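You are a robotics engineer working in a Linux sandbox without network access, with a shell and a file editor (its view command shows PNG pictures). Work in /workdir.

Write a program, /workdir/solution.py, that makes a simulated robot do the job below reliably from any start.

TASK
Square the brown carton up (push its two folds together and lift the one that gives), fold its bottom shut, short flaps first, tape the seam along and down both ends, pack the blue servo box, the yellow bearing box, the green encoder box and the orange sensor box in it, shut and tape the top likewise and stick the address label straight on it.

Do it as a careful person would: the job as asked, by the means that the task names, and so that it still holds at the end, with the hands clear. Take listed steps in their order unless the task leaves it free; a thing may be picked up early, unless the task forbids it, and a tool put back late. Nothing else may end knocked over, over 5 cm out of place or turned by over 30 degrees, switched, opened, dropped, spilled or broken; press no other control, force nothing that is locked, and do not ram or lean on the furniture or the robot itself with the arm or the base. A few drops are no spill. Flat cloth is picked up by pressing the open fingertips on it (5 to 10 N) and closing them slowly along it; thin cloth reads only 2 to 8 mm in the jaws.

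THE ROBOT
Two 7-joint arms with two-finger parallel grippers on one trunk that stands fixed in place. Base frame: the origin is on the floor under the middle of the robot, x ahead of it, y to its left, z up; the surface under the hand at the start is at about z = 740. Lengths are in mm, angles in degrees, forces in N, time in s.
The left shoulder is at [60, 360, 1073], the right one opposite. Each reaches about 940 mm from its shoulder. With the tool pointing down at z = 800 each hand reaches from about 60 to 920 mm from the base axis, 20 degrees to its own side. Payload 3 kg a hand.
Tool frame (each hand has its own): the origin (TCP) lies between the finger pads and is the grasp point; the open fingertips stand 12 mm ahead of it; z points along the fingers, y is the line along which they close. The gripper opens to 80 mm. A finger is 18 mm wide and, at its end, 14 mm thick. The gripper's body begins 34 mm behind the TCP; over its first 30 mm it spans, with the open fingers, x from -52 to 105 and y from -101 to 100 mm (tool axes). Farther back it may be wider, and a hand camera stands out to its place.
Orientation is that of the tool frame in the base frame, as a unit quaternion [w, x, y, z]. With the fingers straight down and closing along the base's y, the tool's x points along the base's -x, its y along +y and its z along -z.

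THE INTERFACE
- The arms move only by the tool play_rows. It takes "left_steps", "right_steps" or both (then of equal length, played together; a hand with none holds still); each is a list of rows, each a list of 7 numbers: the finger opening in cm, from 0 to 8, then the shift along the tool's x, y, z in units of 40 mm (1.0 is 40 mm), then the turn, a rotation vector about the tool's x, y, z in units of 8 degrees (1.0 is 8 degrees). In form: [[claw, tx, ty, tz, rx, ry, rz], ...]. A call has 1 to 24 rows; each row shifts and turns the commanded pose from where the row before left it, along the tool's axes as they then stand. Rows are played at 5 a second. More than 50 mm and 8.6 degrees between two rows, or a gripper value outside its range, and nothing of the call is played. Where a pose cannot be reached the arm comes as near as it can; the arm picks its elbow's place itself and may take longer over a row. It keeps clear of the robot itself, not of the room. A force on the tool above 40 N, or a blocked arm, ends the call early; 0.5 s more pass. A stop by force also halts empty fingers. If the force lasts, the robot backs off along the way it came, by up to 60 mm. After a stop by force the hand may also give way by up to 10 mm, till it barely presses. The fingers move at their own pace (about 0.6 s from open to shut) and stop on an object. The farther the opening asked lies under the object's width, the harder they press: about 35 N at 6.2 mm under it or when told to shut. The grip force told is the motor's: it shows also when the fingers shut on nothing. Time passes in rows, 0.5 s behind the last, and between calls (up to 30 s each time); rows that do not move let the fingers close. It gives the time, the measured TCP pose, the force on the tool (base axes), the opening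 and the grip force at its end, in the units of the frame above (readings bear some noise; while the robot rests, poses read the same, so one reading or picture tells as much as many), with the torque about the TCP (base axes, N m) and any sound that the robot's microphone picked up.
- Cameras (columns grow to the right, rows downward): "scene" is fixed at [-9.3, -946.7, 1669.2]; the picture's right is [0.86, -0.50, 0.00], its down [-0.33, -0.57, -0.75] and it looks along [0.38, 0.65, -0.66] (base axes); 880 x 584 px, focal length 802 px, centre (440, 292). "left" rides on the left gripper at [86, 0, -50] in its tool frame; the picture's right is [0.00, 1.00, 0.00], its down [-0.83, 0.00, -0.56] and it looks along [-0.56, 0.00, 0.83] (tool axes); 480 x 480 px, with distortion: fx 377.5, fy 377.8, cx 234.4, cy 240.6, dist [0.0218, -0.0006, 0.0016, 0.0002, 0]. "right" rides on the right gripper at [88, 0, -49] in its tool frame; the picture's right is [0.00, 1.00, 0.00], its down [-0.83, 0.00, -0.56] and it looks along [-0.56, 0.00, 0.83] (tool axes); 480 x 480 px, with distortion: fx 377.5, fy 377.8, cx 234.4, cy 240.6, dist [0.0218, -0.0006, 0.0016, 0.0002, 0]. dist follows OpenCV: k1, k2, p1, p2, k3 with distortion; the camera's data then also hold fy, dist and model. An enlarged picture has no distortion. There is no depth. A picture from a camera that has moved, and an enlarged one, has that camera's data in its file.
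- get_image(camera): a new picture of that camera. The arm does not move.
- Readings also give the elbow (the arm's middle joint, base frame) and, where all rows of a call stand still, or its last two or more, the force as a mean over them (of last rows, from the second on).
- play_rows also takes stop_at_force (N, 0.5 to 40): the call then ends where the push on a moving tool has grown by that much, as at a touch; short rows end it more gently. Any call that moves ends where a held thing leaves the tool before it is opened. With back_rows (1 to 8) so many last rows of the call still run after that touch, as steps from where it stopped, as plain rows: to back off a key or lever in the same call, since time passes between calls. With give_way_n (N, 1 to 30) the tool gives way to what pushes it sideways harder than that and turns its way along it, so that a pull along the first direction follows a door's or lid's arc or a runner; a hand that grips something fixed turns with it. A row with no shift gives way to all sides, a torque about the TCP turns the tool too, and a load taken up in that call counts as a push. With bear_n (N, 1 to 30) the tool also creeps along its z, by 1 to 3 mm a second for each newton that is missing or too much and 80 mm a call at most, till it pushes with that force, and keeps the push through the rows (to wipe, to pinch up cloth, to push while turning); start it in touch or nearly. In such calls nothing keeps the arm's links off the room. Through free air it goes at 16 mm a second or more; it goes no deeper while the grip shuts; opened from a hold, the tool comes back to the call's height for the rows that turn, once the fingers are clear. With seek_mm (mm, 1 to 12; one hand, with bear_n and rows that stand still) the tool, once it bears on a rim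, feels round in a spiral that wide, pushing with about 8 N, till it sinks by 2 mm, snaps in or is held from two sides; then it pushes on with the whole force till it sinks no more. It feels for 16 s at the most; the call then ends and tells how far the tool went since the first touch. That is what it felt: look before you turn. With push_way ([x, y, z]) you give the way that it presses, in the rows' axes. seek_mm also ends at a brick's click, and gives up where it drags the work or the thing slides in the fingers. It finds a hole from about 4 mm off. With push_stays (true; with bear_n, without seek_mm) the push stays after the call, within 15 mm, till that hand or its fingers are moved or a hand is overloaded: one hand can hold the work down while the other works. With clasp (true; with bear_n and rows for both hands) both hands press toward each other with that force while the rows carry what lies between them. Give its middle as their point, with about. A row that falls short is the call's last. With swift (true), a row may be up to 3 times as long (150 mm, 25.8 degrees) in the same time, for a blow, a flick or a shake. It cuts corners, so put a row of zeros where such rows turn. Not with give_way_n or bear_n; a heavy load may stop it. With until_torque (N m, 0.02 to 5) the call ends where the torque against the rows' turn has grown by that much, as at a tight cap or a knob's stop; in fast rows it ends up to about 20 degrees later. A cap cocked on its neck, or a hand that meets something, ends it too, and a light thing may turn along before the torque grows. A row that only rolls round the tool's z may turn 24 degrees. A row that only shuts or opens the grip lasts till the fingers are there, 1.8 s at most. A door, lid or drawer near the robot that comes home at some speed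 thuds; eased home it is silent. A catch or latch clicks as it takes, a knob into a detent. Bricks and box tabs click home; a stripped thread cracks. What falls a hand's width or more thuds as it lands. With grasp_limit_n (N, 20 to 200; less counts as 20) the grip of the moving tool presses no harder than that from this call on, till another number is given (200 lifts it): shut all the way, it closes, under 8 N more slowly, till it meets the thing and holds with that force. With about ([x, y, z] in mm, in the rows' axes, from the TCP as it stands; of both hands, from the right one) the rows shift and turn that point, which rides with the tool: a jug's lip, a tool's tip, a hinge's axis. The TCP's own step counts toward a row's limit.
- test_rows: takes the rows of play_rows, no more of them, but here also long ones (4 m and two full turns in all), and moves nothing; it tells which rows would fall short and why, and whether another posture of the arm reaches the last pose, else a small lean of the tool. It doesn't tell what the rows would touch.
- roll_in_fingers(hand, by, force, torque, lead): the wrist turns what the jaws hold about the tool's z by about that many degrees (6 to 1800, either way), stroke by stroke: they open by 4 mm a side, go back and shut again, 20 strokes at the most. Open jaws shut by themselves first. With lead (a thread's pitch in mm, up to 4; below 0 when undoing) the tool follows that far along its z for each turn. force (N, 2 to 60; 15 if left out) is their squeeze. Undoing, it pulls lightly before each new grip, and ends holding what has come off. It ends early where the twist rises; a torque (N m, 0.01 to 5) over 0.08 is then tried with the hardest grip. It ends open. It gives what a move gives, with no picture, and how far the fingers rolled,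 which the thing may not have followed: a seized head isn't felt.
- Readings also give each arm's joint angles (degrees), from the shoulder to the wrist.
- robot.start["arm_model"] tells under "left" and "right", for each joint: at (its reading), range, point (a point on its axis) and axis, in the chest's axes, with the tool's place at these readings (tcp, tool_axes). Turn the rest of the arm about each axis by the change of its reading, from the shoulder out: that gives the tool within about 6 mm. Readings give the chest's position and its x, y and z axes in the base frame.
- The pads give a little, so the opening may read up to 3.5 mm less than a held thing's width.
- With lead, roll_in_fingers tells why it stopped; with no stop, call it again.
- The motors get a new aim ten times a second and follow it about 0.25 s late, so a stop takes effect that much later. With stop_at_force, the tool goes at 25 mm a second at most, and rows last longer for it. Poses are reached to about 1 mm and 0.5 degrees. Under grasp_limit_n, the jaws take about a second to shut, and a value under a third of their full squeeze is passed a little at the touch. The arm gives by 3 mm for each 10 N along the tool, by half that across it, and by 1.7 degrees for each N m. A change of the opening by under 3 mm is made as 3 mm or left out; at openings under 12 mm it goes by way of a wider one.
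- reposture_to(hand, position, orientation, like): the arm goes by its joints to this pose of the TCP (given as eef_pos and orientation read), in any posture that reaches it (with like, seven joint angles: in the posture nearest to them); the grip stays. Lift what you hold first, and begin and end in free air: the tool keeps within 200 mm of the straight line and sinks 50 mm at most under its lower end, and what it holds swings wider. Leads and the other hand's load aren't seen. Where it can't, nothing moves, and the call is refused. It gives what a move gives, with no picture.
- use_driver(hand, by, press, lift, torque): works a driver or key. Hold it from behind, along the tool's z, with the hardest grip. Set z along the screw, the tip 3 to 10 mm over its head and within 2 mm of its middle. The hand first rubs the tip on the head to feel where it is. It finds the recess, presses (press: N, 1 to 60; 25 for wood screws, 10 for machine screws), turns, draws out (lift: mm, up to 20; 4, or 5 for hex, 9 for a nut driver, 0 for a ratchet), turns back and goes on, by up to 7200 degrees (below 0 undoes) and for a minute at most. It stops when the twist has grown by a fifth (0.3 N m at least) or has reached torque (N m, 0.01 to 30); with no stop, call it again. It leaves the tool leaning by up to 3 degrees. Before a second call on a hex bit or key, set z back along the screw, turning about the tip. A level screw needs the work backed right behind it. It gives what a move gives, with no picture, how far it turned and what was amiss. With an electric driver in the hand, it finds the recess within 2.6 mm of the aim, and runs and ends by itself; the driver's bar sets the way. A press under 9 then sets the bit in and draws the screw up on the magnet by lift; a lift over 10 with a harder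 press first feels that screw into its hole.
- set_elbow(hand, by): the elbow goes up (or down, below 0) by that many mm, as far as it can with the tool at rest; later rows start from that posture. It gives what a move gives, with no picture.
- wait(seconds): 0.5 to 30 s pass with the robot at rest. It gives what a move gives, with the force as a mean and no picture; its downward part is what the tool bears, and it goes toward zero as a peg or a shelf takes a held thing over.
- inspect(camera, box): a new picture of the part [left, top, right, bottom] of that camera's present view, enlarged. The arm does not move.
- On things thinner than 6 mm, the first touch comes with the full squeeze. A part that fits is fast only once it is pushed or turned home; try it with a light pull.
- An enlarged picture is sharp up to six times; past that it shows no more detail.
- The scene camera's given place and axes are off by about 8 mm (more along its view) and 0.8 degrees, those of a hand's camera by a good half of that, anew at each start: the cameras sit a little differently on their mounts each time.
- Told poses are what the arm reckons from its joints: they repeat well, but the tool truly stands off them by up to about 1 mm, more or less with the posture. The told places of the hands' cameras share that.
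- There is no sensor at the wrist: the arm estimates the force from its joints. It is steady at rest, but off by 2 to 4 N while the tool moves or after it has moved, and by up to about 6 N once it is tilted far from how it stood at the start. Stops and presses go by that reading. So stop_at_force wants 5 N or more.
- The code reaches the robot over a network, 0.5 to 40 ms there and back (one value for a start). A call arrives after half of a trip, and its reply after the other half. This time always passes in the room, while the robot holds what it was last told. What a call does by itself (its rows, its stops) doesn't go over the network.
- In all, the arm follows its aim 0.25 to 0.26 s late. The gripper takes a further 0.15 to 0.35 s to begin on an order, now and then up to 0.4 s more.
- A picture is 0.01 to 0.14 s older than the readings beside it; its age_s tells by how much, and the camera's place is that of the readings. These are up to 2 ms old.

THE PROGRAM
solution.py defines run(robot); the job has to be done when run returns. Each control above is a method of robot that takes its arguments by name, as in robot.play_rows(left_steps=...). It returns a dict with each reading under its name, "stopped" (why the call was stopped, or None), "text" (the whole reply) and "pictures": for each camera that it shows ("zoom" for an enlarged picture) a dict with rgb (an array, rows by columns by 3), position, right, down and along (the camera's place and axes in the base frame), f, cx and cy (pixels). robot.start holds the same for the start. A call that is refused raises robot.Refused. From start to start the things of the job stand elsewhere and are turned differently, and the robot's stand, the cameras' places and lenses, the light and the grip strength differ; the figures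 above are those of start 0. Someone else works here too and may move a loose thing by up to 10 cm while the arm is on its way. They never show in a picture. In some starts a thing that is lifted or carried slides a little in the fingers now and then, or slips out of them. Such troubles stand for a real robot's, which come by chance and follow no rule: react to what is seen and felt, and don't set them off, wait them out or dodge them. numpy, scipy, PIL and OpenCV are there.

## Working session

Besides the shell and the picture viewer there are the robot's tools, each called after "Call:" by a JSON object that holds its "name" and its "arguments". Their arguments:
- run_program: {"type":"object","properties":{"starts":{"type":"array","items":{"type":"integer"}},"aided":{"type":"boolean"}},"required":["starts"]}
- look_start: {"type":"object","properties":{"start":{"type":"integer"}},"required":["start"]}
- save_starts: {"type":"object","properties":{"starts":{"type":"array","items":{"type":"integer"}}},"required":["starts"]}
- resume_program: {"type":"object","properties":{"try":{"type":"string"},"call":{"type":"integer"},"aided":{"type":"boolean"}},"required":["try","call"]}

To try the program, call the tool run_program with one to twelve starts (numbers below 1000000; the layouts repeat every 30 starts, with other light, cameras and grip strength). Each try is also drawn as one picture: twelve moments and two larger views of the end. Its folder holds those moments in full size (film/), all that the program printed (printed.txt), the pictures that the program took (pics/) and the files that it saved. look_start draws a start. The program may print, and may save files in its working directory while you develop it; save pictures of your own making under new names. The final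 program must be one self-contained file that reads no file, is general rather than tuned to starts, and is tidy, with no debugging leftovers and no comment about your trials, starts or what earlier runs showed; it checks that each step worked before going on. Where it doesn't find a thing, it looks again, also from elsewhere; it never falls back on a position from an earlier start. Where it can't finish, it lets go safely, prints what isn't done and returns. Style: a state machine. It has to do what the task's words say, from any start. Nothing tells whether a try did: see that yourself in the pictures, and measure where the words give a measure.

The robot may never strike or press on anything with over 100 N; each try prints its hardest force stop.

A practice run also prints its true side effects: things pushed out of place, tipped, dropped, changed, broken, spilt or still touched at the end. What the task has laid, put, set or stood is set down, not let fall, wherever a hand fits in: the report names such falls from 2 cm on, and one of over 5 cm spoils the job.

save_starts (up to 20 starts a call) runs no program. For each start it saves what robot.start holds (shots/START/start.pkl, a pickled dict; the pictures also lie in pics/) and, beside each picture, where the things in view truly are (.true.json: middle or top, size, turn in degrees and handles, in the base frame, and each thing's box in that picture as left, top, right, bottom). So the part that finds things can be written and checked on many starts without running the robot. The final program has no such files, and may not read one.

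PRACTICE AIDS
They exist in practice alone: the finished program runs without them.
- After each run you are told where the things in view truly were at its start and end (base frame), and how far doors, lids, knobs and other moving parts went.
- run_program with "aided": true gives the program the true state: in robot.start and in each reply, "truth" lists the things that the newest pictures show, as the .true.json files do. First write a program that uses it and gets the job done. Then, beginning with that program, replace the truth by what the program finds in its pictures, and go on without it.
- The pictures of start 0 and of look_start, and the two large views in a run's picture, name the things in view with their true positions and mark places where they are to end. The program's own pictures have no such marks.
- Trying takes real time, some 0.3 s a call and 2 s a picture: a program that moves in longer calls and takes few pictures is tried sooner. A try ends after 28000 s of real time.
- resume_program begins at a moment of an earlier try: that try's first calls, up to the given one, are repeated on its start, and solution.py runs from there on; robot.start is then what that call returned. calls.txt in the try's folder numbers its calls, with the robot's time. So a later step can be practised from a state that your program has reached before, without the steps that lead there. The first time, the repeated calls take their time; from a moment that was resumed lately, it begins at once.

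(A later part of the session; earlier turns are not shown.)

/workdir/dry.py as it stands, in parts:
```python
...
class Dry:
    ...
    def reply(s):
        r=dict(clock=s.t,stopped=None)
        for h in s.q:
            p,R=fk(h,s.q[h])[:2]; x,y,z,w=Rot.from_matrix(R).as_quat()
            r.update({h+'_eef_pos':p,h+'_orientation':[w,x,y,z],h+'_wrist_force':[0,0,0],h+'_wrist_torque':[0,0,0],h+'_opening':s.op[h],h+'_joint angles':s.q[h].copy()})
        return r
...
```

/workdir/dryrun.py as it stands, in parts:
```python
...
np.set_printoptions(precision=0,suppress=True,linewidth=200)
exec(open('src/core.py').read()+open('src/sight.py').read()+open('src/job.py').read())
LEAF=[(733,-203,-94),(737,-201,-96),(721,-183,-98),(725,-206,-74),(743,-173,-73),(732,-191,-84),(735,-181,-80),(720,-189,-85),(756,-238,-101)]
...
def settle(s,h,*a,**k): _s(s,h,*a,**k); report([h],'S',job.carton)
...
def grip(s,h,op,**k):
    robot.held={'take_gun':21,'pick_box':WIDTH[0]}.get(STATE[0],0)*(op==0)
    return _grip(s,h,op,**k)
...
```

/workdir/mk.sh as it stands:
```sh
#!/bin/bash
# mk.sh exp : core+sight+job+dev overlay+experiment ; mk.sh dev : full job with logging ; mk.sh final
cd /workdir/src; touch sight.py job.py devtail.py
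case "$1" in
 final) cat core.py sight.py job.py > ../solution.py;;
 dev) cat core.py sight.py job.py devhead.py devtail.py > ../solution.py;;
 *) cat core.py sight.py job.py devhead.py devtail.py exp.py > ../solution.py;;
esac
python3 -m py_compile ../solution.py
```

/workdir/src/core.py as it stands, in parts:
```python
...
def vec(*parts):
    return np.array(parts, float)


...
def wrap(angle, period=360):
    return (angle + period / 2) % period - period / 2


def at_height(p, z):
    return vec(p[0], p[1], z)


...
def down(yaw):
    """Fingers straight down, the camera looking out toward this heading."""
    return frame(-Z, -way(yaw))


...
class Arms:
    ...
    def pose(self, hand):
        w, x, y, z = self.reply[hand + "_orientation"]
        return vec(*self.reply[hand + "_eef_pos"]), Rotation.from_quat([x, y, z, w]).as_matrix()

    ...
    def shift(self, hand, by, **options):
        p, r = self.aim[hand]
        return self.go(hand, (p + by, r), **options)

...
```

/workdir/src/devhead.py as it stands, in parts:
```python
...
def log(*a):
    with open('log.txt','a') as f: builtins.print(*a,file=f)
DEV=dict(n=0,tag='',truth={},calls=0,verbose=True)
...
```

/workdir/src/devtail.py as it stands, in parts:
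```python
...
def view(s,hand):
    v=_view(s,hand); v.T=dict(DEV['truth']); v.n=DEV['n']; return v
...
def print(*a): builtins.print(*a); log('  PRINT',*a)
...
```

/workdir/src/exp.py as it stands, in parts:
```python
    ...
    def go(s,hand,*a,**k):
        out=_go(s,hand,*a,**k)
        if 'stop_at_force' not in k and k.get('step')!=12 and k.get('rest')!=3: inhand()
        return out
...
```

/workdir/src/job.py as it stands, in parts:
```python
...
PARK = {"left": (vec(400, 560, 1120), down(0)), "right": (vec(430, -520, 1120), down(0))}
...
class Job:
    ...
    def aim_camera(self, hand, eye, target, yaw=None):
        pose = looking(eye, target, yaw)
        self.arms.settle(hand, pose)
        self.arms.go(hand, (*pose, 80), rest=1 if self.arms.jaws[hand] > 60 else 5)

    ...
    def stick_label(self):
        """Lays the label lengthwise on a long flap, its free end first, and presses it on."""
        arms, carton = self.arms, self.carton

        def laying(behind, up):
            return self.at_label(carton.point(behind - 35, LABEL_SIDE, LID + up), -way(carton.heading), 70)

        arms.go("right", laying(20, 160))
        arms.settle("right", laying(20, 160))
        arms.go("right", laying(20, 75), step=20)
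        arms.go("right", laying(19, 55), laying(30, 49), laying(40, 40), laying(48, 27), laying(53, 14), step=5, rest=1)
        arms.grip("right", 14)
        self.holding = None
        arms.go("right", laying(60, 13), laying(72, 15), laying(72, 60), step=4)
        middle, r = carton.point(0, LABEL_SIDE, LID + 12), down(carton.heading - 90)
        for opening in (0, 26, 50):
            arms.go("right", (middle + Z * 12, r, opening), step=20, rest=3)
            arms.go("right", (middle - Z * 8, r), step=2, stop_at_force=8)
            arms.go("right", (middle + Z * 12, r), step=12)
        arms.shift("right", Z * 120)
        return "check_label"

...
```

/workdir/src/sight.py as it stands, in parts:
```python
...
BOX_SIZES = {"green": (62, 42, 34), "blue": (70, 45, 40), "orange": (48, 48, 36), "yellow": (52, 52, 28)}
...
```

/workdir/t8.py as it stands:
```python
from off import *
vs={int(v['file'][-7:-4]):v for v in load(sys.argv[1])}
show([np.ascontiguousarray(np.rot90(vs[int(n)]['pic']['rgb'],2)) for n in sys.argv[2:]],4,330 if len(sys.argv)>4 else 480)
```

```bash
cd /workdir; awk '/== #.* take_label/,/== #.* check_label/' runs/070_start37/log.txt | grep -v -e aim_cam -e stopped | head -24| sed 's/ q \[.*//; s/array//g' | cut -c1-150
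```

```text
== #62 take_label t=1105 call 500 cpu 1
1107.6 take_label:1301 Sl [ 400  560 1120] e [-0.2  0.6 -0.1] F [-1.1 -3.4  0.5] op 80.0
  LABEL v98 [568.  114.6 815.5] h22.6 tilt 0 0.83 | true [568.0, 114.0, 815.0] h-68.0 tilt 0
1118.0 take_label:1309 r [515  92 856] e [0.6 0.1 0.4] F [-4.  -0.9  1.5] op 40.1
1119.6 take_label:1310 r [542 104 830] e [-0.3 -0.7 -0.3] F [-2.6 -1.4  1.5] op 40.1
1120.7 take_label:1311 Gr [542 104 830] e [-0.8 -0.8  2.7] F [-4.3 -1.1  8. ] op 0.6 gf 27.0
1125.3 take_label:1313 r [515  92 916] e [-0.9 -1.  -0.2] F [-1.4  0.9  0.5] op 0.4
1126.2 take_label:1314 r [ 515   92 1000] e [-0.7 -1.  -0.8] F [-1.9  0.5  0.3] op 0.4
== #63 stick_label t=1126 call 512 cpu 2
1131.0 stick_label:1324 r [ 466 -247 1017] e [-0.6 -0.1  0.1] F [-2.3  1.5 -1. ] op 0.4
  INHAND v99 (([ 0.2,  0.3, 39.1]), ([-24.3,   0.4, 134.5]), 130.0, 72)
1132.1 stick_label:1325 Sr [ 466 -247 1017] e [-0.5 -0.4 -0.1] F [-1.7  0.9 -0.9] op 0.4
1133.6 stick_label:1326 r [ 466 -247  932] e [-0.4  0.3  0. ] F [-1.7  0.6  1.1] op 0.4
  INHAND v100 (([ 0.1,  1.3, 38.7]), ([-22.9,   0.6,  49.5]), 130.0, 72)
1138.0 stick_label:1327 r [ 491 -226  871] e [ 0.   0.1 -0.1] F [ 0.1 -0.7  0.7] op 0.4
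  INHAND v101 (([  0.6, -23. ,  22.9]), ([-7.3,  0.5, 11.5]), 130.0, 1)
1139.2 grip:1516 Gr [ 491 -226  871] e [ 0.2 -0.   0.3] F [ 0.2 -0.9  1.4] op 14.4 gf 0.5
  INHAND v102 (([  0.5, -18. ,  22.5]), ([-2.3,  0.3, 10.5]), 131.0, 0)
1143.4 stick_label:1330 r [ 505 -213  917] e [-0.2 -0.  -0.4] F [-2.2  0.9 -0.5] op 14.4
  INHAND v103 (([  0. , -10.4,  79.6]), ([ 4.1,  0.1, -0.5]), 131.0, 0)
1145.4 stick_label:1333 r [ 474 -240  870] e [-0.4 -0.2 -0.1] F [-1.   0.1  1.5] op 0.0
1147.8 stick_label:1334 r [ 474 -240  857] e [0. 0. 0.] F [-1.8 -0.5  2.3] op 0.0
1148.7 stick_label:1335 r [ 474 -240  870] e [-0.5 -0.4  0.6] F [-2.2  0.6 -1.1] op 0.0
1150.4 stick_label:1333 r [ 474 -240  870] e [-0.6 -0.4  0.6] F [-1.7  0.4 -1.2] op 26.0
```

```bash
cd /workdir && python3 - <<'EOF'
s=open('src/job.py').read()
s=s.replace('''        arms.go("right", laying(20, 160))
        arms.settle("right", laying(20, 160))
        arms.go("right", laying(20, 75), step=20)
        arms.go("right", laying(19, 55), laying(30, 49), laying(40, 40), laying(48, 27), laying(53, 14), step=5, rest=1)
''','''        arms.go("right", laying(10, 160))
        arms.settle("right", laying(10, 160))
        arms.go("right", laying(10, 75), step=20)
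        path = ((13, 66), (26, 57), (36, 50), (44, 41), (49, 30), (52, 16))
        arms.go("right", *[laying(*point) for point in path], step=5, rest=1)
''')
s=s.replace('''        arms.shift("right", Z * 120)
        return "check_label"''','''        arms.shift("right", Z * 120)
        return "survey"''')
open('src/job.py','w').write(s)
EOF
awk '/== #.* pick_box/,0' runs/066_start35/log.txt | grep -v -e aim_cam | cut -c1-230 | head -60
```

```text
== #30 pick_box t=492 call 215 cpu 63
499.9 see_boxes:1196 Sl [ 400  560 1120] e [ 0.  -0.5  0. ] F [ 1.5  0.8 -0.2] op 79.8 q [-30, -29, 0, 140, 0, 69, -30]
  BOX v42 green [328.8 181.  764.2] h91.7 tilt 0 0.81 | true [329.0, 182.0, 766.0] h-88.0 tilt 0
  BOX v42 blue [414.9 183.3 768.1] h91.5 tilt 1 0.81 | true [415.0, 184.0, 769.0] h-88.0 tilt 0
  BOX v42 orange [331.8  86.1 766.4] h-88.5 tilt 1 0.82 | true [331.0, 87.0, 767.0] h-88.0 tilt 0
  BOX v42 yellow [417.4  88.6 762.5] h91.5 tilt 1 0.83 | true [417.0, 89.0, 763.0] h-88.0 tilt 0
526.5 pick_box:1237 Sr [329 181 977] e [-0.5 -0.5 -0.7] F [ 0.  -2.1  0. ] op 80.1 q [80, 12, -11, 122, -48, 42, -77]
528.0 pick_box:1238 r [329 181 837] e [-0.  -0.3 -0.4] F [-0.5  0.9 -2. ] op 80.1 q [81, 29, -14, 120, -57, 30, -62]
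  CLOSE v43 [328.8 181.  764.2] h91.7 tilt 0 -> [301.4 191.8 764.2] h89.4 tilt 0
  PRINT pick_box: it is no longer where it was seen
== #31 recover t=528 call 229 cpu 75
531.0 recover:766 Gl [ 400  560 1120] e [ 0.1 -0.3 -0.2] F [ 0.2  1.4 -1.1] op 79.8 gf 0.0 q [-30, -29, 0, 140, 0, 69, -30]
531.7 recover:772 Sl [ 400  560 1120] e [ 0.2 -0.3 -0.2] F [ 0.3  1.4 -1.1] op 79.8 q [-30, -29, 0, 140, 0, 69, -30]
532.5 recover:766 Gr [329 181 837] e [-0.   0.   0.1] F [-0.3  0.3 -2.7] op 80.1 gf 0.1 q [81, 29, -14, 120, -57, 30, -62]
535.8 recover:770 r [ 320  181 1040] e [0.2 0.2 0.3] F [-1.2  0.  -0.5] op 80.1 q [79, 6, -8, 120, -44, 49, -82]
539.5 recover:772 Sr [ 430 -520 1120] e [0.  0.1 0.4] F [-1.3 -0.1  0.7] op 80.1 q [-23, -27, -1, 139, 0, 68, -23]
== #32 survey t=540 call 236 cpu 76
  CARTON v45 seen upright 440.5 -205.0 h-1.1 s90 [3, 0, -50, -52] 0.63 | true upright 440.0 -205.0 h-1.0 s90 [0, 0, -52, -53] | 4s
== #33 count_boxes t=547 call 240 cpu 80
== #34 pick_box t=547 call 240 cpu 80
554.3 see_boxes:1196 Sl [ 400  560 1120] e [ 0.5  0.1 -0.2] F [ 1.   0.8 -0.9] op 79.8 q [-30, -29, 0, 140, 0, 69, -30]
  BOX v48 green [301.1 193.5 763.9] h-91.6 tilt 0 0.83 | true [301.0, 194.0, 766.0] h-92.0 tilt 0
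  BOX v48 blue [415.2 183.2 768. ] h91.4 tilt 1 0.80 | true [415.0, 184.0, 769.0] h-88.0 tilt 0
  BOX v48 orange [331.7  86.  766.4] h91.5 tilt 1 0.81 | true [331.0, 87.0, 767.0] h-88.0 tilt 0
  BOX v48 yellow [417.5  88.4 762.7] h-88.5 tilt 1 0.82 | true [417.0, 89.0, 763.0] h-88.0 tilt 0
581.8 pick_box:1237 Sr [301 194 977] e [0.  0.2 0.3] F [ 0.8 -1.5 -0.6] op 80.1 q [81, 14, -9, 119, -46, 47, -73]
  ?? right hand out of reach, approached as far as the arm can row 2 (row 2: the arm would meet the other arm; short by 4.0 mm and 0.0 degrees)
582.8 pick_box:1238 r [301 194 912] e [0. 0. 0.] F [ 1.6 -1.9 -1.2] op 80.1 q [81, 20, -9, 120, -50, 42, -67]
  PRINT pick_box: right hand out of reach, approached as far as the arm can: row 2 (row 2: the arm would meet the other arm; short by 4.0 mm and 0.0 degrees)
== #35 recover t=583 call 254 cpu 93
585.5 recover:766 Gl [ 400  560 1120] e [ 0.1  0.1 -0.2] F [0.1 0.5 0. ] op 79.8 gf 0.0 q [-30, -29, 0, 140, 0, 68, -30]
586.2 recover:772 Sl [ 400  560 1120] e [ 0.1  0.1 -0.2] F [0.1 0.5 0. ] op 79.8 q [-30, -29, 0, 140, 0, 68, -30]
587.0 recover:766 Gr [301 194 912] e [-0.1 -0.1 -0.2] F [ 2.1 -0.8 -0.8] op 80.1 gf 0.0 q [81, 20, -9, 120, -50, 41, -67]
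  ?? right hand out of reach, approached as far as the arm can row 1 (row 1: the arm would meet the other arm; short by 15.0 mm and 0.0 degrees)
587.7 recover:770 r [301 194 912] e [0. 0. 0.] F [ 2.  -0.8 -0.8] op 80.1 q [81, 20, -9, 120, -50, 41, -67]
  PRINT recover: right hand out of reach, approached as far as the arm can: row 1 (row 1: the arm would meet the other arm; short by 15.0 mm and 0.0 degrees)
== #36 recover t=588 call 259 cpu 93
590.4 recover:766 Gl [ 400  560 1120] e [ 0.1  0.1 -0.2] F [0.1 0.5 0. ] op 79.8 gf 0.0 q [-30, -29, 0, 140, 0, 68, -30]
591.2 recover:772 Sl [ 400  560 1120] e [ 0.1  0.1 -0.2] F [0.1 0.5 0. ] op 79.8 q [-30, -29, 0, 140, 0, 68, -30]
591.9 recover:766 Gr [301 194 912] e [0. 0. 0.] F [ 2.1 -0.8 -0.9] op 80.1 gf 0.0 q [81, 20, -9, 120, -50, 41, -67]
  ?? right hand out of reach, approached as far as the arm can row 1 (row 1: the arm would meet the other arm; short by 15.0 mm and 0.0 degrees)
592.6 recover:770 r [301 194 912] e [0. 0. 0.] F [ 2.  -0.8 -0.8] op 80.1 q [81, 20, -9, 120, -50, 41, -67]
  PRINT recover: right hand out of reach, approached as far as the arm can: row 1 (row 1: the arm would meet the other arm; short by 15.0 mm and 0.0 degrees)
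== #37 recover t=593 call 264 cpu 94
595.4 recover:766 Gl [ 400  560 1120] e [ 0.1  0.1 -0.2] F [0.  0.5 0. ] op 79.8 gf 0.1 q [-30, -29, 0, 140, 0, 68, -30]
596.1 recover:772 Sl [ 400  560 1120] e [ 0.1  0.1 -0.2] F [0.  0.5 0. ] op 79.8 q [-30, -29, 0, 140, 0, 68, -30]
596.9 recover:766 Gr [301 194 912] e [0. 0. 0.] F [ 2.1 -0.7 -1. ] op 80.1 gf 0.0 q [81, 20, -9, 120, -50, 41, -67]
  ?? right hand out of reach, approached as far as the arm can row 1 (row 1: the arm would meet the other arm; short by 15.0 mm and 0.0 degrees)
597.6 recover:770 r [301 194 912] e [0. 0. 0.] F [ 2.1 -0.7 -0.8] op 80.1 q [81, 20, -9, 120, -50, 41, -67]
  PRINT recover: right hand out of reach, approached as far as the arm can: row 1 (row 1: the arm would meet the other arm; short by 15.0 mm and 0.0 degrees)
== #38 recover t=598 call 269 cpu 94
600.3 recover:766 Gl [ 400  560 1120] e [ 0.1  0.1 -0.2] F [0.  0.5 0. ] op 79.8 gf 0.1 q [-30, -29, 0, 140, 0, 68, -30]
601.1 recover:772 Sl [ 400  560 1120] e [ 0.1  0.1 -0.2] F [-0.1  0.5  0. ] op 79.8 q [-30, -29, 0, 140, 0, 68, -30]
601.8 recover:766 Gr [301 194 912] e [0. 0. 0.] F [ 1.9 -0.7 -0.7] op 80.1 gf 0.0 q [81, 20, -9, 120, -50, 41, -67]
  ?? right hand out of reach, approached as far as the arm can row 1 (row 1: the arm would meet the other arm; short by 15.0 mm and 0.0 degrees)
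602.5 recover:770 r [301 194 912] e [0. 0. 0.] F [ 1.9 -0.8 -0.8] op 80.1 q [81, 20, -9, 120, -50, 41, -67]
  PRINT recover: right hand out of reach, approached as far as the arm can: row 1 (row 1: the arm would meet the other arm; short by 15.0 mm and 0.0 degrees)
  PRINT Gave up at 'recover'. Not done: packing the green box, packing the blue box, packing the orange box, packing the yellow box, shutting and taping the top, the label.
== #39 recover t=602 call 274 cpu 94
605.2 recover:766 Gl [ 400  560 1120] e [ 0.1  0.1 -0.2] F [-0.1  0.5  0. ] op 79.8 gf 0.0 q [-30, -29, 0, 140, 0, 68, -30]
```

```bash
cd /workdir && cat dry.py; cat dryrun.py; awk '/== #.* pick_box/,0' runs/066_start34/log.txt | grep -E "^==|PRINT|BOX|CLOSE|stopped:" | cut -c1-150 | sed -n 22,200p | grep -v -e survey -e count_boxes | head -70
```

```text
# offline stand-in for the robot: kinematics only
import kin, pickle, sys, numpy as np
from scipy.spatial.transform import Rotation as Rot
from kin import fk,LO,HI
PAR=dict(w=np.ones(7),scale=300,lim=0.0,pull=0.0,damp=1e-4,ref=None)
def step_ik(h,p,R,q):
    for k in range(12):
        p1,R1,P,A=fk(h,q); e=np.r_[(p-p1)/PAR['scale'],Rot.from_matrix(R@R1.T).as_rotvec()]
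        if k and np.linalg.norm(e)<1e-4: break
        J=np.r_[np.cross(A,p1-P).T/PAR['scale'],A.T]; W=np.diag(1/PAR['w'])
        Ji=W@J.T@np.linalg.inv(J@W@J.T+PAR['damp']*np.eye(6)); dq=Ji@e
        if k==0:
            g=-((q-(LO+HI)/2)/((HI-LO)/2))**PAR.get('pow',1)*PAR['lim']-np.radians(q-(PAR['ref'] if PAR['ref'] is not None else kin.HOME[h]))*PAR['pull']
            dq+=(np.eye(7)-Ji@J)@g
        dq*=min(1,.3/np.abs(dq).max()); q=np.clip(q+np.degrees(dq),LO,HI)
    return q
def near_ik(h,p,R,like):
    best=None; rng=np.random.default_rng(0); like=np.array(like,float)
    for t in range(6):
        q=np.clip(like+(t>0)*rng.normal(0,1,7)*[20,20,20,10,80,30,60],LO+2,HI-2)
        for k in range(150):
            p1,R1,P,A=fk(h,q); e=np.r_[(p-p1)/300,Rot.from_matrix(R@R1.T).as_rotvec()]
            J=np.r_[np.cross(A,p1-P).T/300,A.T]; Ji=J.T@np.linalg.inv(J@J.T+1e-4*np.eye(6))
            dq=Ji@e+(k<140)*(np.eye(7)-Ji@J)@np.radians(like-q)*.2; dq*=min(1,.3/np.abs(dq).max()); q=np.clip(q+np.degrees(dq),LO,HI)
            if np.abs(dq).max()<1e-4: break
        if np.linalg.norm(e)<5e-3 and (best is None or np.linalg.norm(q-like)<np.linalg.norm(best-like)-.5): best=q
        if t==0 and best is not None and np.linalg.norm(best-like)<60: break
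    return best
class Dry:
    class Refused(Exception): pass
    def __init__(s,start=1):
        st=pickle.load(open(f'/workdir/shots/{start}/start.pkl','rb')); s.q={h:np.array(st[h+'_joint angles'],float) for h in('left','right')}
        s.cmd={h:fk(h,s.q[h])[:2] for h in s.q}; s.t=0; s.held=0; s.op={h:80 for h in s.q}; s.trace=[]; s.start=s.reply(); s.start['arm_model']=st['arm_model']; s.start['chest position']=st['chest position']
    def reply(s):
        r=dict(clock=s.t,stopped=None)
        for h in s.q:
            p,R=fk(h,s.q[h])[:2]; x,y,z,w=Rot.from_matrix(R).as_quat()
            r.update({h+'_eef_pos':p,h+'_orientation':[w,x,y,z],h+'_wrist_force':[0,0,0],h+'_wrist_torque':[0,0,0],h+'_opening':s.op[h],h+'_joint angles':s.q[h].copy()})
        return r
    def note(s): s.trace.append({h:s.q[h].copy() for h in s.q})
    def play_rows(s,**k):
        rows={h:k[h+'_steps'] for h in s.q if h+'_steps' in k}
        for i in range(len(next(iter(rows.values())))):
            for h in rows:
                r=np.array(rows[h][i]); p,R=s.cmd[h]; s.op[h]=r[0]*10 or s.held
                for f in (.5,1):
                    p2,R2=p+R@r[1:4]*40*f,R@Rot.from_rotvec(np.radians(r[4:]*8*f)).as_matrix(); s.q[h]=step_ik(h,p2,R2,s.q[h])
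                s.cmd[h]=(p2,R2)
            s.t+=.2; s.note()
        s.t+=.5; return s.reply()
    def reposture_to(s,hand,position,orientation,like):
        w,x,y,z=orientation; p,R=np.array(position),Rot.from_quat([x,y,z,w]).as_matrix(); q=near_ik(hand,p,R,like)
        if q is None: raise s.Refused('no posture')
        q0=s.q[hand]; n=int(np.abs(q-q0).max()/8)+1
        for i in range(1,n+1): s.q[hand]=q0+(q-q0)*i/n; s.note()
        s.cmd[hand]=(p,R); s.t+=1+n*.15; return s.reply()
    def wait(s,seconds): s.t+=seconds; return s.reply()
    def set_elbow(s,hand,by):
        for k in range(200):
            q=s.q[hand]; p,R,P,A=fk(hand,q); J=np.r_[np.cross(A,p-P).T/300,A.T]; n=np.linalg.svd(J)[2][-1]
            c=max((step_ik(hand,*s.cmd[hand],q+n*d) for d in(-1,1)),key=lambda q:fk(hand,q)[2][3][2])
            if fk(hand,c)[2][3][2]<P[3][2]+.02: break
            s.q[hand]=c; s.note()
        return s.reply()
import dry,sys,traceback,builtins
from dry import *
PAR['lim']=.005
np.set_printoptions(precision=0,suppress=True,linewidth=200)
exec(open('src/core.py').read()+open('src/sight.py').read()+open('src/job.py').read())
LEAF=[(733,-203,-94),(737,-201,-96),(721,-183,-98),(725,-206,-74),(743,-173,-73),(732,-191,-84),(735,-181,-80),(720,-189,-85),(756,-238,-101)]
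def seg(a,b,n,r): return [np.r_[a+(b-a)*t,r] for t in np.linspace(0,1,n)]
def body(h,q,op):
    p,R,P,A=fk(h,q); T=lambda *v:p+R@vec(*v)
    arm=seg(P[1],P[3],5,62)+seg(P[3]-50*A[3],P[3]+50*A[3],2,60)+seg(P[3],P[5],7,55)+seg(P[5]-55*A[5],P[5]+55*A[5],3,52)+seg(T(0,0,-150),T(0,0,-245),3,48)
    hand=[x for z in(-54,-88) for x in seg(T(0,-80,z),T(0,80,z),7,21)]+seg(T(100,-8,-55),T(100,8,-55),2,19)+seg(T(-36,0,-72),T(-36,0,-82),2,17)
    fing=[x for s in(-1,1) for x in seg(T(0,s*(op/2+7),3),T(0,s*(op/2+12),-30),3,9)]
    return np.array(arm),np.array(hand),np.array(fing)
def gun(h,q):
    if h!='right' or not(STATE[0]=='tape' and robot.op[h]<25): return np.zeros((0,4))
    p,R=fk(h,q)[:2]; T=lambda *g:p+R@GUN_GRIP[1].T@(vec(*g)-vec(5.5,0,0)-GUN_GRIP[0])
    return np.array(seg(T(-50,0,0),T(60,0,0),5,14)+[np.r_[T(130+37*cosd(a),26+37*sind(a),z),18] for a in range(0,360,45) for z in(-10,10)]+seg(T(235,-34,-13),T(235,-34,13),2,13))
def shoulder(h,q):
    G=gun(h,q)
    if not len(G): return 999
    p,R,P,A=fk(h,q); S=np.array(seg(P[1]-70*A[1],P[1]+70*A[1],7,60)+seg(P[1]-Z*250,P[1],6,62)+seg(P[1],P[3],5,62))
    return (np.linalg.norm(G[:,None,:3]-S[None,:,:3],axis=2)-G[:,None,3]-S[None,:,3]).min()
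def boxd(S,c,R,half):
    d=np.abs((S[:,:3]-c)@R)-half; return (np.linalg.norm(np.maximum(d,0),axis=1)+np.minimum(d.max(1),0)-S[:,3]).min()
def leaf(S):
    out=[]
    for x,y,yaw in LEAF:
        u=way(yaw); w=np.cross(Z,u); e=Z*cosd(30)+w*sind(30); out.append(boxd(S,vec(x,y,740)-102*w+e*153,np.column_stack([u,e,np.cross(u,e)]),vec(210,153,1)))
    return min(out)
def cartond(S,c):
    if c.stance=='lying': return boxd(S,c.centre,rot(Z,c.heading),vec(110+80*abs(cosd(c.shear)),131,c.centre[2]-740))
    if c.stance=='on end': return boxd(S,c.centre+way(c.heading)*39,rot(Z,c.heading),vec(92,84,114))
    up=51+81*max(cosd(f) for f in c.flaps); lo=c.centre[2]-740
    return boxd(S,c.centre+Z*(up-lo)/2,rot(Z,c.heading),vec(114,84,(up+lo)/2))
robot=Dry(int(sys.argv[2]) if len(sys.argv)>2 else 1); job=Job(robot); ONLY=sys.argv[1].split(',') if len(sys.argv)>1 and sys.argv[1] else None
STATE=['']
def report(hs,what,carton):
    tr=robot.trace[:]; robot.trace.clear()
    if ONLY and STATE[0] not in ONLY or not tr: return
    who=[f for f in traceback.extract_stack()[:-2] if f.name not in('go','both','shift','play','<lambda>','glide')][-1]
    for h in hs:
        o=[k for k in HANDS if k!=h][0]; m={}
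        for t in tr[::2]+tr[-1:]:
            a,b,f=body(h,t[h],robot.op[h]); S=np.r_[a,b,f,gun(h,t[h])]; O=np.concatenate(body(o,t[o],robot.op[o])); AB=np.r_[a[5:],b]
            v=dict(butt=shoulder(h,t[h]),lim=np.minimum(t[h]-LO,HI-t[h]).min(),arms=(np.linalg.norm(S[:,None,:3]-O[None,:,:3],axis=2)-S[:,None,3]-O[None,:,3]).min(),leaf=leaf(S),gun=boxd(AB,vec(470,-515,769),np.eye(3),vec(150,75,29)),board=boxd(AB,vec(385,135,765),np.eye(3),vec(105,120,25)),feed=boxd(AB,vec(595,120,778),np.eye(3),vec(95,100,38)),table=(AB[:,2]-AB[:,3]).min()-740,carton=cartond(S,carton))
            for k in v: m[k]=min(m.get(k,1e9),v[k])
        e=np.linalg.norm(fk(h,robot.q[h])[0]-job.arms.aim[h][0]); q=robot.q[h]
        lim=dict(butt=60,lim=10,arms=60,leaf=20,gun=15,board=15,feed=15,table=15,carton=25)
        bad=' '.join('%s=%d'%(k,m[k]) for k in m if m[k]<lim[k] and (k!='carton' or what=='S' or who.name in('aim_camera',)))+(' ERR %.0f'%e if e>2 else '')+(' DRIFT' if abs(q[2])>62 else '')
        if bad or ONLY: builtins.print('  %s:%d'%(who.name,who.lineno),what+h[0],job.arms.aim[h][0],'q',np.round(q).astype(int).tolist(),bad)
_p,_s=Arms.play,Arms.settle
def play(s,paths,*a,**k): r=_p(s,paths,*a,**k); report(paths,'',job.carton); return r
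def settle(s,h,*a,**k): _s(s,h,*a,**k); report([h],'S',job.carton)
Arms.play,Arms.settle=play,settle
Job.view=lambda s,h:None
_step=Job.step
def step(s,st):
    if st!='survey': builtins.print('==',st,'t=%d'%robot.t)
    STATE[0]=st; SEEN.add(st); return _step(s,st)
Job.step=step
import os
ENV=lambda k,d:[float(x) for x in os.environ.get(k,d).split(',')]
mount_errors=lambda *v:({h:np.zeros(6) for h in HANDS},999)
colour_gains=lambda v:1
Outlines=lambda v:None
CARTON=ENV('CARTON','400,-190,-110'); job.carton=job.last_seen=Carton('lying',*CARTON,2)
find_carton=lambda v,g:g[0]
G=ENV('GUN','440,-535,5')
find_gun=lambda v:replace(gun_model(),centre=vec(G[0],G[1],769)-88*way(G[2])-17.5*way(G[2]+90),axes=rot(Z,G[2]))
SL=dict(blue=(-45,47),green=(-45,-37),orange=(49,-37),yellow=(49,48)); B=ENV('BOARD','385,135,-92')
BOXES={n:replace(box_model(n),centre=vec(B[0],B[1],749+BOX_SIZES[n][2]/2)+way(B[2])*SL[n][0]+way(B[2]+90)*SL[n][1],axes=rot(Z,B[2])) for n in SL}
find_box=lambda v,n:BOXES[n]
L=ENV('LABEL','555,110,0')
SEEN=set()
find_label=lambda v,z,r:Solid(vec(L[0],L[1],z[2]),rot(Z,L[2] if z[2]==FEEDER_TOP else job.carton.heading),vec(75,50,.1),[]) if z[2]==FEEDER_TOP or 'stick_label' in SEEN else None
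best_solid=lambda o,seeds,*a,**k:seeds[0]
evidence=lambda *a:(1,1)
taped_places=lambda v,c,p:np.ones(len(p),bool)
_grip=Arms.grip
def grip(s,h,op,**k):
    robot.held={'take_gun':21,'pick_box':WIDTH[0]}.get(STATE[0],0)*(op==0)
    return _grip(s,h,op,**k)
Arms.grip=grip
WIDTH=[0]; _grips=Job.grips
def grips(s,b):
    g=_grips(s,b); WIDTH[0]=g[0][2]; builtins.print('   grip',[n for n in b if b[n] is g[0][0]],'side %.0f width %.0f'%g[0][1:]); return g
Job.grips=grips
_down=Job.set_box_down
def set_down(s,pose):
    _down(s,pose); n=[n for n in BOXES if tuple(BOX_SIZES[n])==tuple(s.box[0].size)][0]; BOXES[n]=replace(BOXES[n],centre=pose[0]-Z*(BOX_SIZES[n][2]/2-BOX_DEPTH))
Job.set_box_down=set_down
if __name__=='__main__':
    if os.environ.get('FROM'):
        exec(os.environ['FROM'])
    else: job.run()
    print('t=%d'%robot.t)
  BOX v69 blue [ 444.  -168.8  767. ] h-0.1 tilt 1 0.87 | true [444.0, -168.0, 767.0] h0.0 tilt 0
  BOX v69 orange None  | true [348.0, 75.0, 767.0] h-83.0 tilt 0
  BOX v69 yellow None  | true [433.0, 86.0, 763.0] h-83.0 tilt 0
== #53 pick_box t=845 call 390 cpu 111
  BOX v72 orange [348.2  73.4 767.1] h-82.2 tilt 2 0.85 | true [348.0, 75.0, 767.0] h-83.0 tilt 0
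  BOX v72 yellow [433.1  84.8 762.6] h-82.7 tilt 1 0.81 | true [433.0, 86.0, 763.0] h-83.0 tilt 0
  CLOSE v73 [348.2  73.4 767.1] h-82.2 tilt 2 -> [347.   73.  767.1] h-82.2 tilt 2
== #54 stow_box t=875 call 409 cpu 117
  stopped: stopped in row 9 (right hand): the held thing left the tool; the commanded pose is now the measured one
  PRINT stow_box: stopped in row 9 (right hand): the held thing left the tool; the commanded pose is now the measured one
== #55 recover t=878 call 410 cpu 117
  BOX v78 orange None  | true [361.0, -33.0, 758.0] h142.0 tilt 180
  BOX v78 yellow None  | true [433.0, 86.0, 763.0] h-83.0 tilt 0
== #58 pick_box t=912 call 431 cpu 122
  BOX v81 orange [361.  -33.9 758.2] h-38.4 tilt 1 0.66 | true [361.0, -33.0, 758.0] h142.0 tilt 180
  BOX v81 yellow [433.4  85.1 762.4] h-82.5 tilt 0 0.82 | true [433.0, 86.0, 763.0] h-83.0 tilt 0
  CLOSE v82 [433.4  85.1 762.4] h-82.5 tilt 0 -> [431.8  84.7 762.4] h-82.5 tilt 0
  stopped: stopped in row 5 (right hand): the held thing left the tool; the commanded pose is now the measured one
  PRINT pick_box: stopped in row 5 (right hand): the held thing left the tool; the commanded pose is now the measured one
== #59 recover t=941 call 450 cpu 129
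  BOX v87 orange None  | true [361.0, -33.0, 758.0] h142.0 tilt 180
  BOX v87 yellow None  | true [431.0, 81.0, 763.0] h-82.0 tilt 0
== #62 pick_box t=977 call 471 cpu 134
  BOX v90 orange [365.5 -29.  762.6] h-153.8 tilt 2 0.63 | true [361.0, -33.0, 758.0] h142.0 tilt 180
  BOX v90 yellow [431.7  80.8 762.6] h-81.9 tilt 0 0.82 | true [431.0, 81.0, 763.0] h-82.0 tilt 0
  CLOSE v91 [431.7  80.8 762.6] h-81.9 tilt 0 -> [430.1  80.4 762.6] h-81.9 tilt 0
== #63 stow_box t=1006 call 490 cpu 141
  stopped: stopped in row 7 (right hand): the force on the tool changed by as much as was asked; the commanded pose now lies on the row's line, as far
  BOX v96 orange None  | true [361.0, -33.0, 758.0] h142.0 tilt 180
  BOX v96 yellow [ 443.2 -247.7  793.2] h0.1 tilt 4 0.86 | true [442.0, -247.0, 793.0] h180.0 tilt 4
== #66 pick_box t=1051 call 511 cpu 149
  BOX v99 orange [361.1 -34.1 758. ] h51.6 tilt 1 0.67 | true [361.0, -33.0, 758.0] h142.0 tilt 180
  CLOSE v100 [361.1 -34.1 758. ] h51.6 tilt 1 -> [359.5 -33.3 758. ] h51.6 tilt 1
  PRINT pick_box: it is no longer where it was seen
== #67 recover t=1071 call 524 cpu 153
  BOX v105 orange None  | true [361.0, -33.0, 758.0] h142.0 tilt 180
== #70 pick_box t=1108 call 546 cpu 158
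  BOX v108 orange [365.4 -29.2 762.9] h-147.1 tilt 2 0.64 | true [361.0, -33.0, 758.0] h142.0 tilt 180
  CLOSE v109 [365.4 -29.2 762.9] h-147.1 tilt 2 -> [380.   -1.  762.9] h-149.0 tilt 2
  PRINT pick_box: it is no longer where it was seen
== #71 recover t=1123 call 559 cpu 162
  BOX v114 orange None  | true [361.0, -33.0, 758.0] h142.0 tilt 180
== #74 pick_box t=1162 call 581 cpu 170
  BOX v117 orange [361.1 -33.7 758.6] h51.9 tilt 1 0.68 | true [361.0, -33.0, 758.0] h142.0 tilt 180
  CLOSE v118 [361.1 -33.7 758.6] h51.9 tilt 1 -> [359.5 -34.5 758.6] h53.2 tilt 1
  PRINT pick_box: it is no longer where it was seen
== #75 recover t=1178 call 594 cpu 173
  BOX v123 orange None  | true [361.0, -33.0, 758.0] h142.0 tilt 180
== #78 pick_box t=1218 call 616 cpu 180
  BOX v126 orange [365.4 -28.9 763.6] h-163.1 tilt 2 0.63 | true [361.0, -33.0, 758.0] h142.0 tilt 180
  CLOSE v127 [365.4 -28.9 763.6] h-163.1 tilt 2 -> [382.6  -2.7 763.6] h-164.4 tilt 2
  PRINT pick_box: it is no longer where it was seen
== #79 recover t=1237 call 629 cpu 187
  BOX v132 orange None  | true [361.0, -33.0, 758.0] h142.0 tilt 180
== #82 pick_box t=1274 call 651 cpu 193
  BOX v135 orange [361.1 -33.9 757.9] h51.8 tilt 1 0.67 | true [361.0, -33.0, 758.0] h142.0 tilt 180
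  CLOSE v136 [361.1 -33.9 757.9] h51.8 tilt 1 -> [359.9 -33.7 757.9] h51.8 tilt 1
  PRINT pick_box: it is no longer where it was seen
== #83 recover t=1290 call 664 cpu 197
```

```bash
cd /workdir && python3 t8.py 066_start34 97 98 99 100 106 107 108 109; awk '/== #53/,/== #55/' runs/066_start34/log.txt | grep -v aim_cam | cut -c1-170 | tail -12; grep -c "left the tool" runs/066_start34/log.txt;  grep -n "left the tool" runs/066_start34/log.txt | grep PRINT | cut -c1-60
```

```text
868.5 pick_box:1240 r [348  73 817] e [-0.1  0.3 -0.5] F [0.4 0.6 0. ] op 69.9 q [53, 22, 5, 134, -91, 27, -46]
870.9 pick_box:1241 r [348  73 782] e [ 0.7 -0.  -0.1] F [ 0.3 -0.3  0.4] op 69.9 q [53, 27, 5, 131, -96, 28, -40]
872.4 pick_box:1244 Gr [348  73 782] e [ 0.7 -0.  -0.1] F [ 0.3 -0.2  0.6] op 47.7 gf 23.1 q [53, 27, 5, 131, -96, 28, -40]
873.7 pick_box:1248 r [348  73 842] e [ 0.8 -0.5 -0.4] F [-0.1  0.3 -1.1] op 47.7 q [52, 18, 6, 136, -86, 28, -51]
875.2 pick_box:1249 r [348  73 992] e [ 0.4  0.2 -0.2] F [ 0.5  0.4 -1.1] op 47.7 q [50, -4, 10, 141, -55, 32, -83]
== #54 stow_box t=875 call 409 cpu 117
  ?? heard thud
  ?? stopped in row 9 (right hand) the held thing left the tool; the commanded pose is now the measured one
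  stopped: stopped in row 9 (right hand): the held thing left the tool; the commanded pose is now the measured one
877.5 stow_box:1277 r [389 -66 990] e [0. 0. 0.] F [ 0.5  0.2 -1.7] op 36.9 q [44, -11, 8, 146, -44, 52, -63]
  PRINT stow_box: stopped in row 9 (right hand): the held thing left the tool; the commanded pose is now the measured one
== #55 recover t=878 call 410 cpu 117
6
527:  PRINT stow_box: stopped in row 9 (right hand): the hel
571:  PRINT pick_box: stopped in row 5 (right hand): the hel
```

View /workdir/m.png

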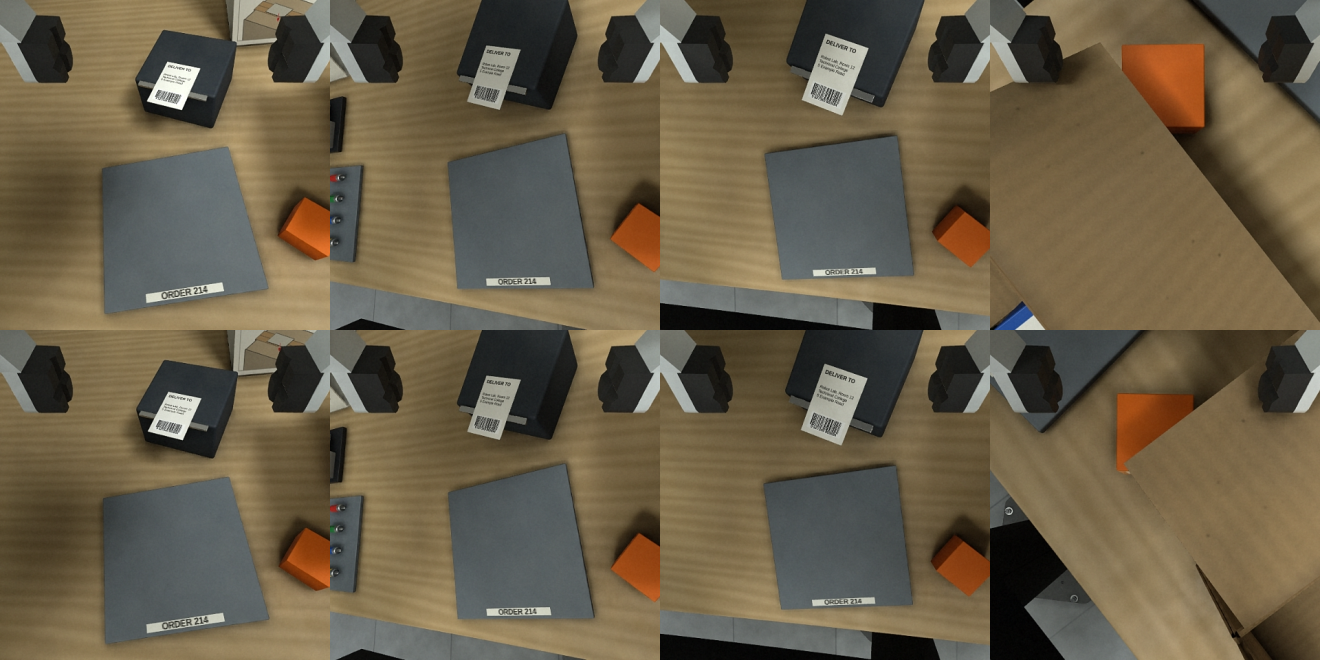

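```bash
cd /workdir && python3 - <<'EOF'
import glob,re
for d in sorted(glob.glob('runs/0[56]*')):
    try: L=open(d+'/log.txt').read().split('\n')
    except: continue
    for i,l in enumerate(L):
        if l.startswith('  stopped') and 'left the tool' in l:
            st=[x for x in L[:i] if x.startswith('== #')][-1]
            g=[x for x in L[:i] if ' Gr ' in x][-1]
            cl=[x for x in L[:i] if 'CLOSE' in x]
            print(d[5:],st.split()[2],l.split()[4],'|',' '.join(L[i+1].split()[:6]),'| grip t',g.split()[0],re.search(r'op (\S+) gf (\S+)',g).groups(),cl and cl[-1].split(']')[0][-6:])
EOF
grep -h "side effects" runs/066_start34/printed.txt runs/066_start3/printed.txt runs/066_start26/printed.txt| cut -c1-300; tail -5 runs/066_start34/printed.txt | cut -c1-300
```

```text
058_start4 pick_box 4 | 603.8 pick_box:1193 r [335 167 839] | grip t 602.4 ('61.8', '24.8')  765.1
060_start3 take_gun 5 | 248.9 take_gun:1076 r [ 447 -547 | grip t 247.5 ('21.9', '30.1')  769. 
060_start3 stow_box 5 | 690.0 stow_box:1231 r [367 -26 990] | grip t 685.8 ('47.8', '23.3')  765.9
060_start3 take_gun 7 | 1197.2 take_gun:1076 r [ 468 -545 | grip t 1195.3 ('21.9', '29.7')  769. 
062_start3 take_gun 5 | 246.6 take_gun:1076 r [ 449 -547 | grip t 245.3 ('21.9', '29.7') []
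062_start3 take_gun 10 | 459.4 take_gun:1077 r [ 543 -545 | grip t 453.6 ('21.9', '30.3') []
062_start3 recover 1 | 461.9 recover:748 Gl [ 493 -73 | grip t 453.6 ('21.9', '30.3') []
065_start22 pick_box 4 | 528.8 pick_box:1233 r [346 186 838] | grip t 527.2 ('61.7', '25.6')  764.5
066_start26 pick_box 4 | 784.0 pick_box:1248 r [362 54 842] | grip t 782.7 ('47.7', '25.6')  767.4
066_start3 pick_box 5 | 704.3 pick_box:1249 r [337 65 963] | grip t 701.5 ('47.8', '23.2')  766.5
066_start34 stow_box 9 | 877.5 stow_box:1277 r [389 -66 990] | grip t 872.4 ('47.7', '23.1')  767.1
066_start34 pick_box 5 | 941.4 pick_box:1249 r [434 85 982] | grip t 938.3 ('51.9', '23.0')  762.4
pick_box: it is no longer where it was seen
pick_box: it is no longer where it was seen
pick_box: it is no longer where it was seen
pick_box: it is no longer where it was seen
pick_box: it is no longer where it was seen
```

```bash
cd /workdir && python3 - <<'EOF'
import glob,re
for d in sorted(glob.glob('runs/06[0-6]*')):
    try: L=open(d+'/log.txt').read().split('\n')
    except: continue
    out=[]
    for i,l in enumerate(L):
        if 'set_box_down' in l and ' Gr ' in l:
            out.append(re.search(r'\[\s*\S+\s+\S+\s+(\S+)\]',l).group(1))
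    if out: print(d[5:].replace('_start','/'),*out,end=' | ')
EOF
```

```text
060/0 775 783 813 811 | 060/11 777 784 814 811 | 060/13 776 783 813 811 | 060/15 782 | 060/3 777 785 804 830 | 064/1 776 783 814 812 | 064/12 777 784 814 812 | 064/14 773 783 810 811 | 064/15 777 783 813 811 | 064/17 778 783 814 812 | 064/18 776 783 812 811 | 064/19 777 783 813 811 | 064/2 777 784 813 811 | 064/21 775 783 809 811 | 064/23 777 783 813 811 | 065/17 777 784 813 812 | 065/2 774 783 810 811 | 065/20 772 784 809 812 | 065/22 773 782 809 810 | 065/24 774 784 810 811 | 065/25 777 782 812 810 | 065/27 777 784 814 812 | 065/28 776 782 812 811 | 066/26 777 780 813 809 | 066/28 776 783 812 810 | 066/29 776 782 813 811 | 066/3 776 783 811 811 | 066/34 778 784 805 | 066/36 777 784 813 811 | 066/37 777 783 813 812 | 066/38 777 784 812 812 | 
```

```bash
cd /workdir && cat > src/exp.py <<'EOF'
def experiment(job,state):
    arms=job.arms
    arms.settle('left',PARK['left']); arms.settle('right',PARK['right'])
    def truth(name):
        DEV['truth']={}; job.view('right'); return next((t for n,t in DEV['truth'].items() if n.startswith(name)),None)
    for k,name in enumerate(['green','blue','orange','yellow']*2):
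        job.aim_camera('right',vec(330,70,1100),vec(390,135,770),0); t=truth(name)
        if not t or t['tilt'] not in(0,1,179,180): log('SKIP',name,t); continue
        c=vec(*t['centre']); r=down(wrap(t['yaw']+90+45,90)-45); top=c[2]+BOX_SIZES[name][2]/2; p=at_height(c,top-16)
        try:
            arms.settle('right',(p+Z*150,r)); arms.go('right',(p+Z*50,r,80),rest=1); arms.go('right',(p,r),step=10)
            arms.grip('right',0,limit=25 if k<4 else 200); t0=arms.reply['clock']
            for w,st in((p+Z*60,15),(p+Z*150,20),(p+Z*150-Y*60,10),(p+Z*150,10),(p+Z*60,15)):
                arms.go('right',(w,r),step=st); t=truth(name)
                log('  HELD',name,'%.1f'%(arms.reply['clock']-t0),t and (vec(*t['centre'])-arms.pose('right')[0]-(c-p),t['tilt']))
            arms.go('right',(p-Z*3,r),step=6,stop_at_force=7)
        except Trouble as e: log('  LOST',name,'%.1f'%(arms.reply['clock']-t0),str(e)[:70])
        arms.grip('right',80); arms.shift('right',Z*100)
EOF
./mk.sh exp
```

```text
(no output)
```

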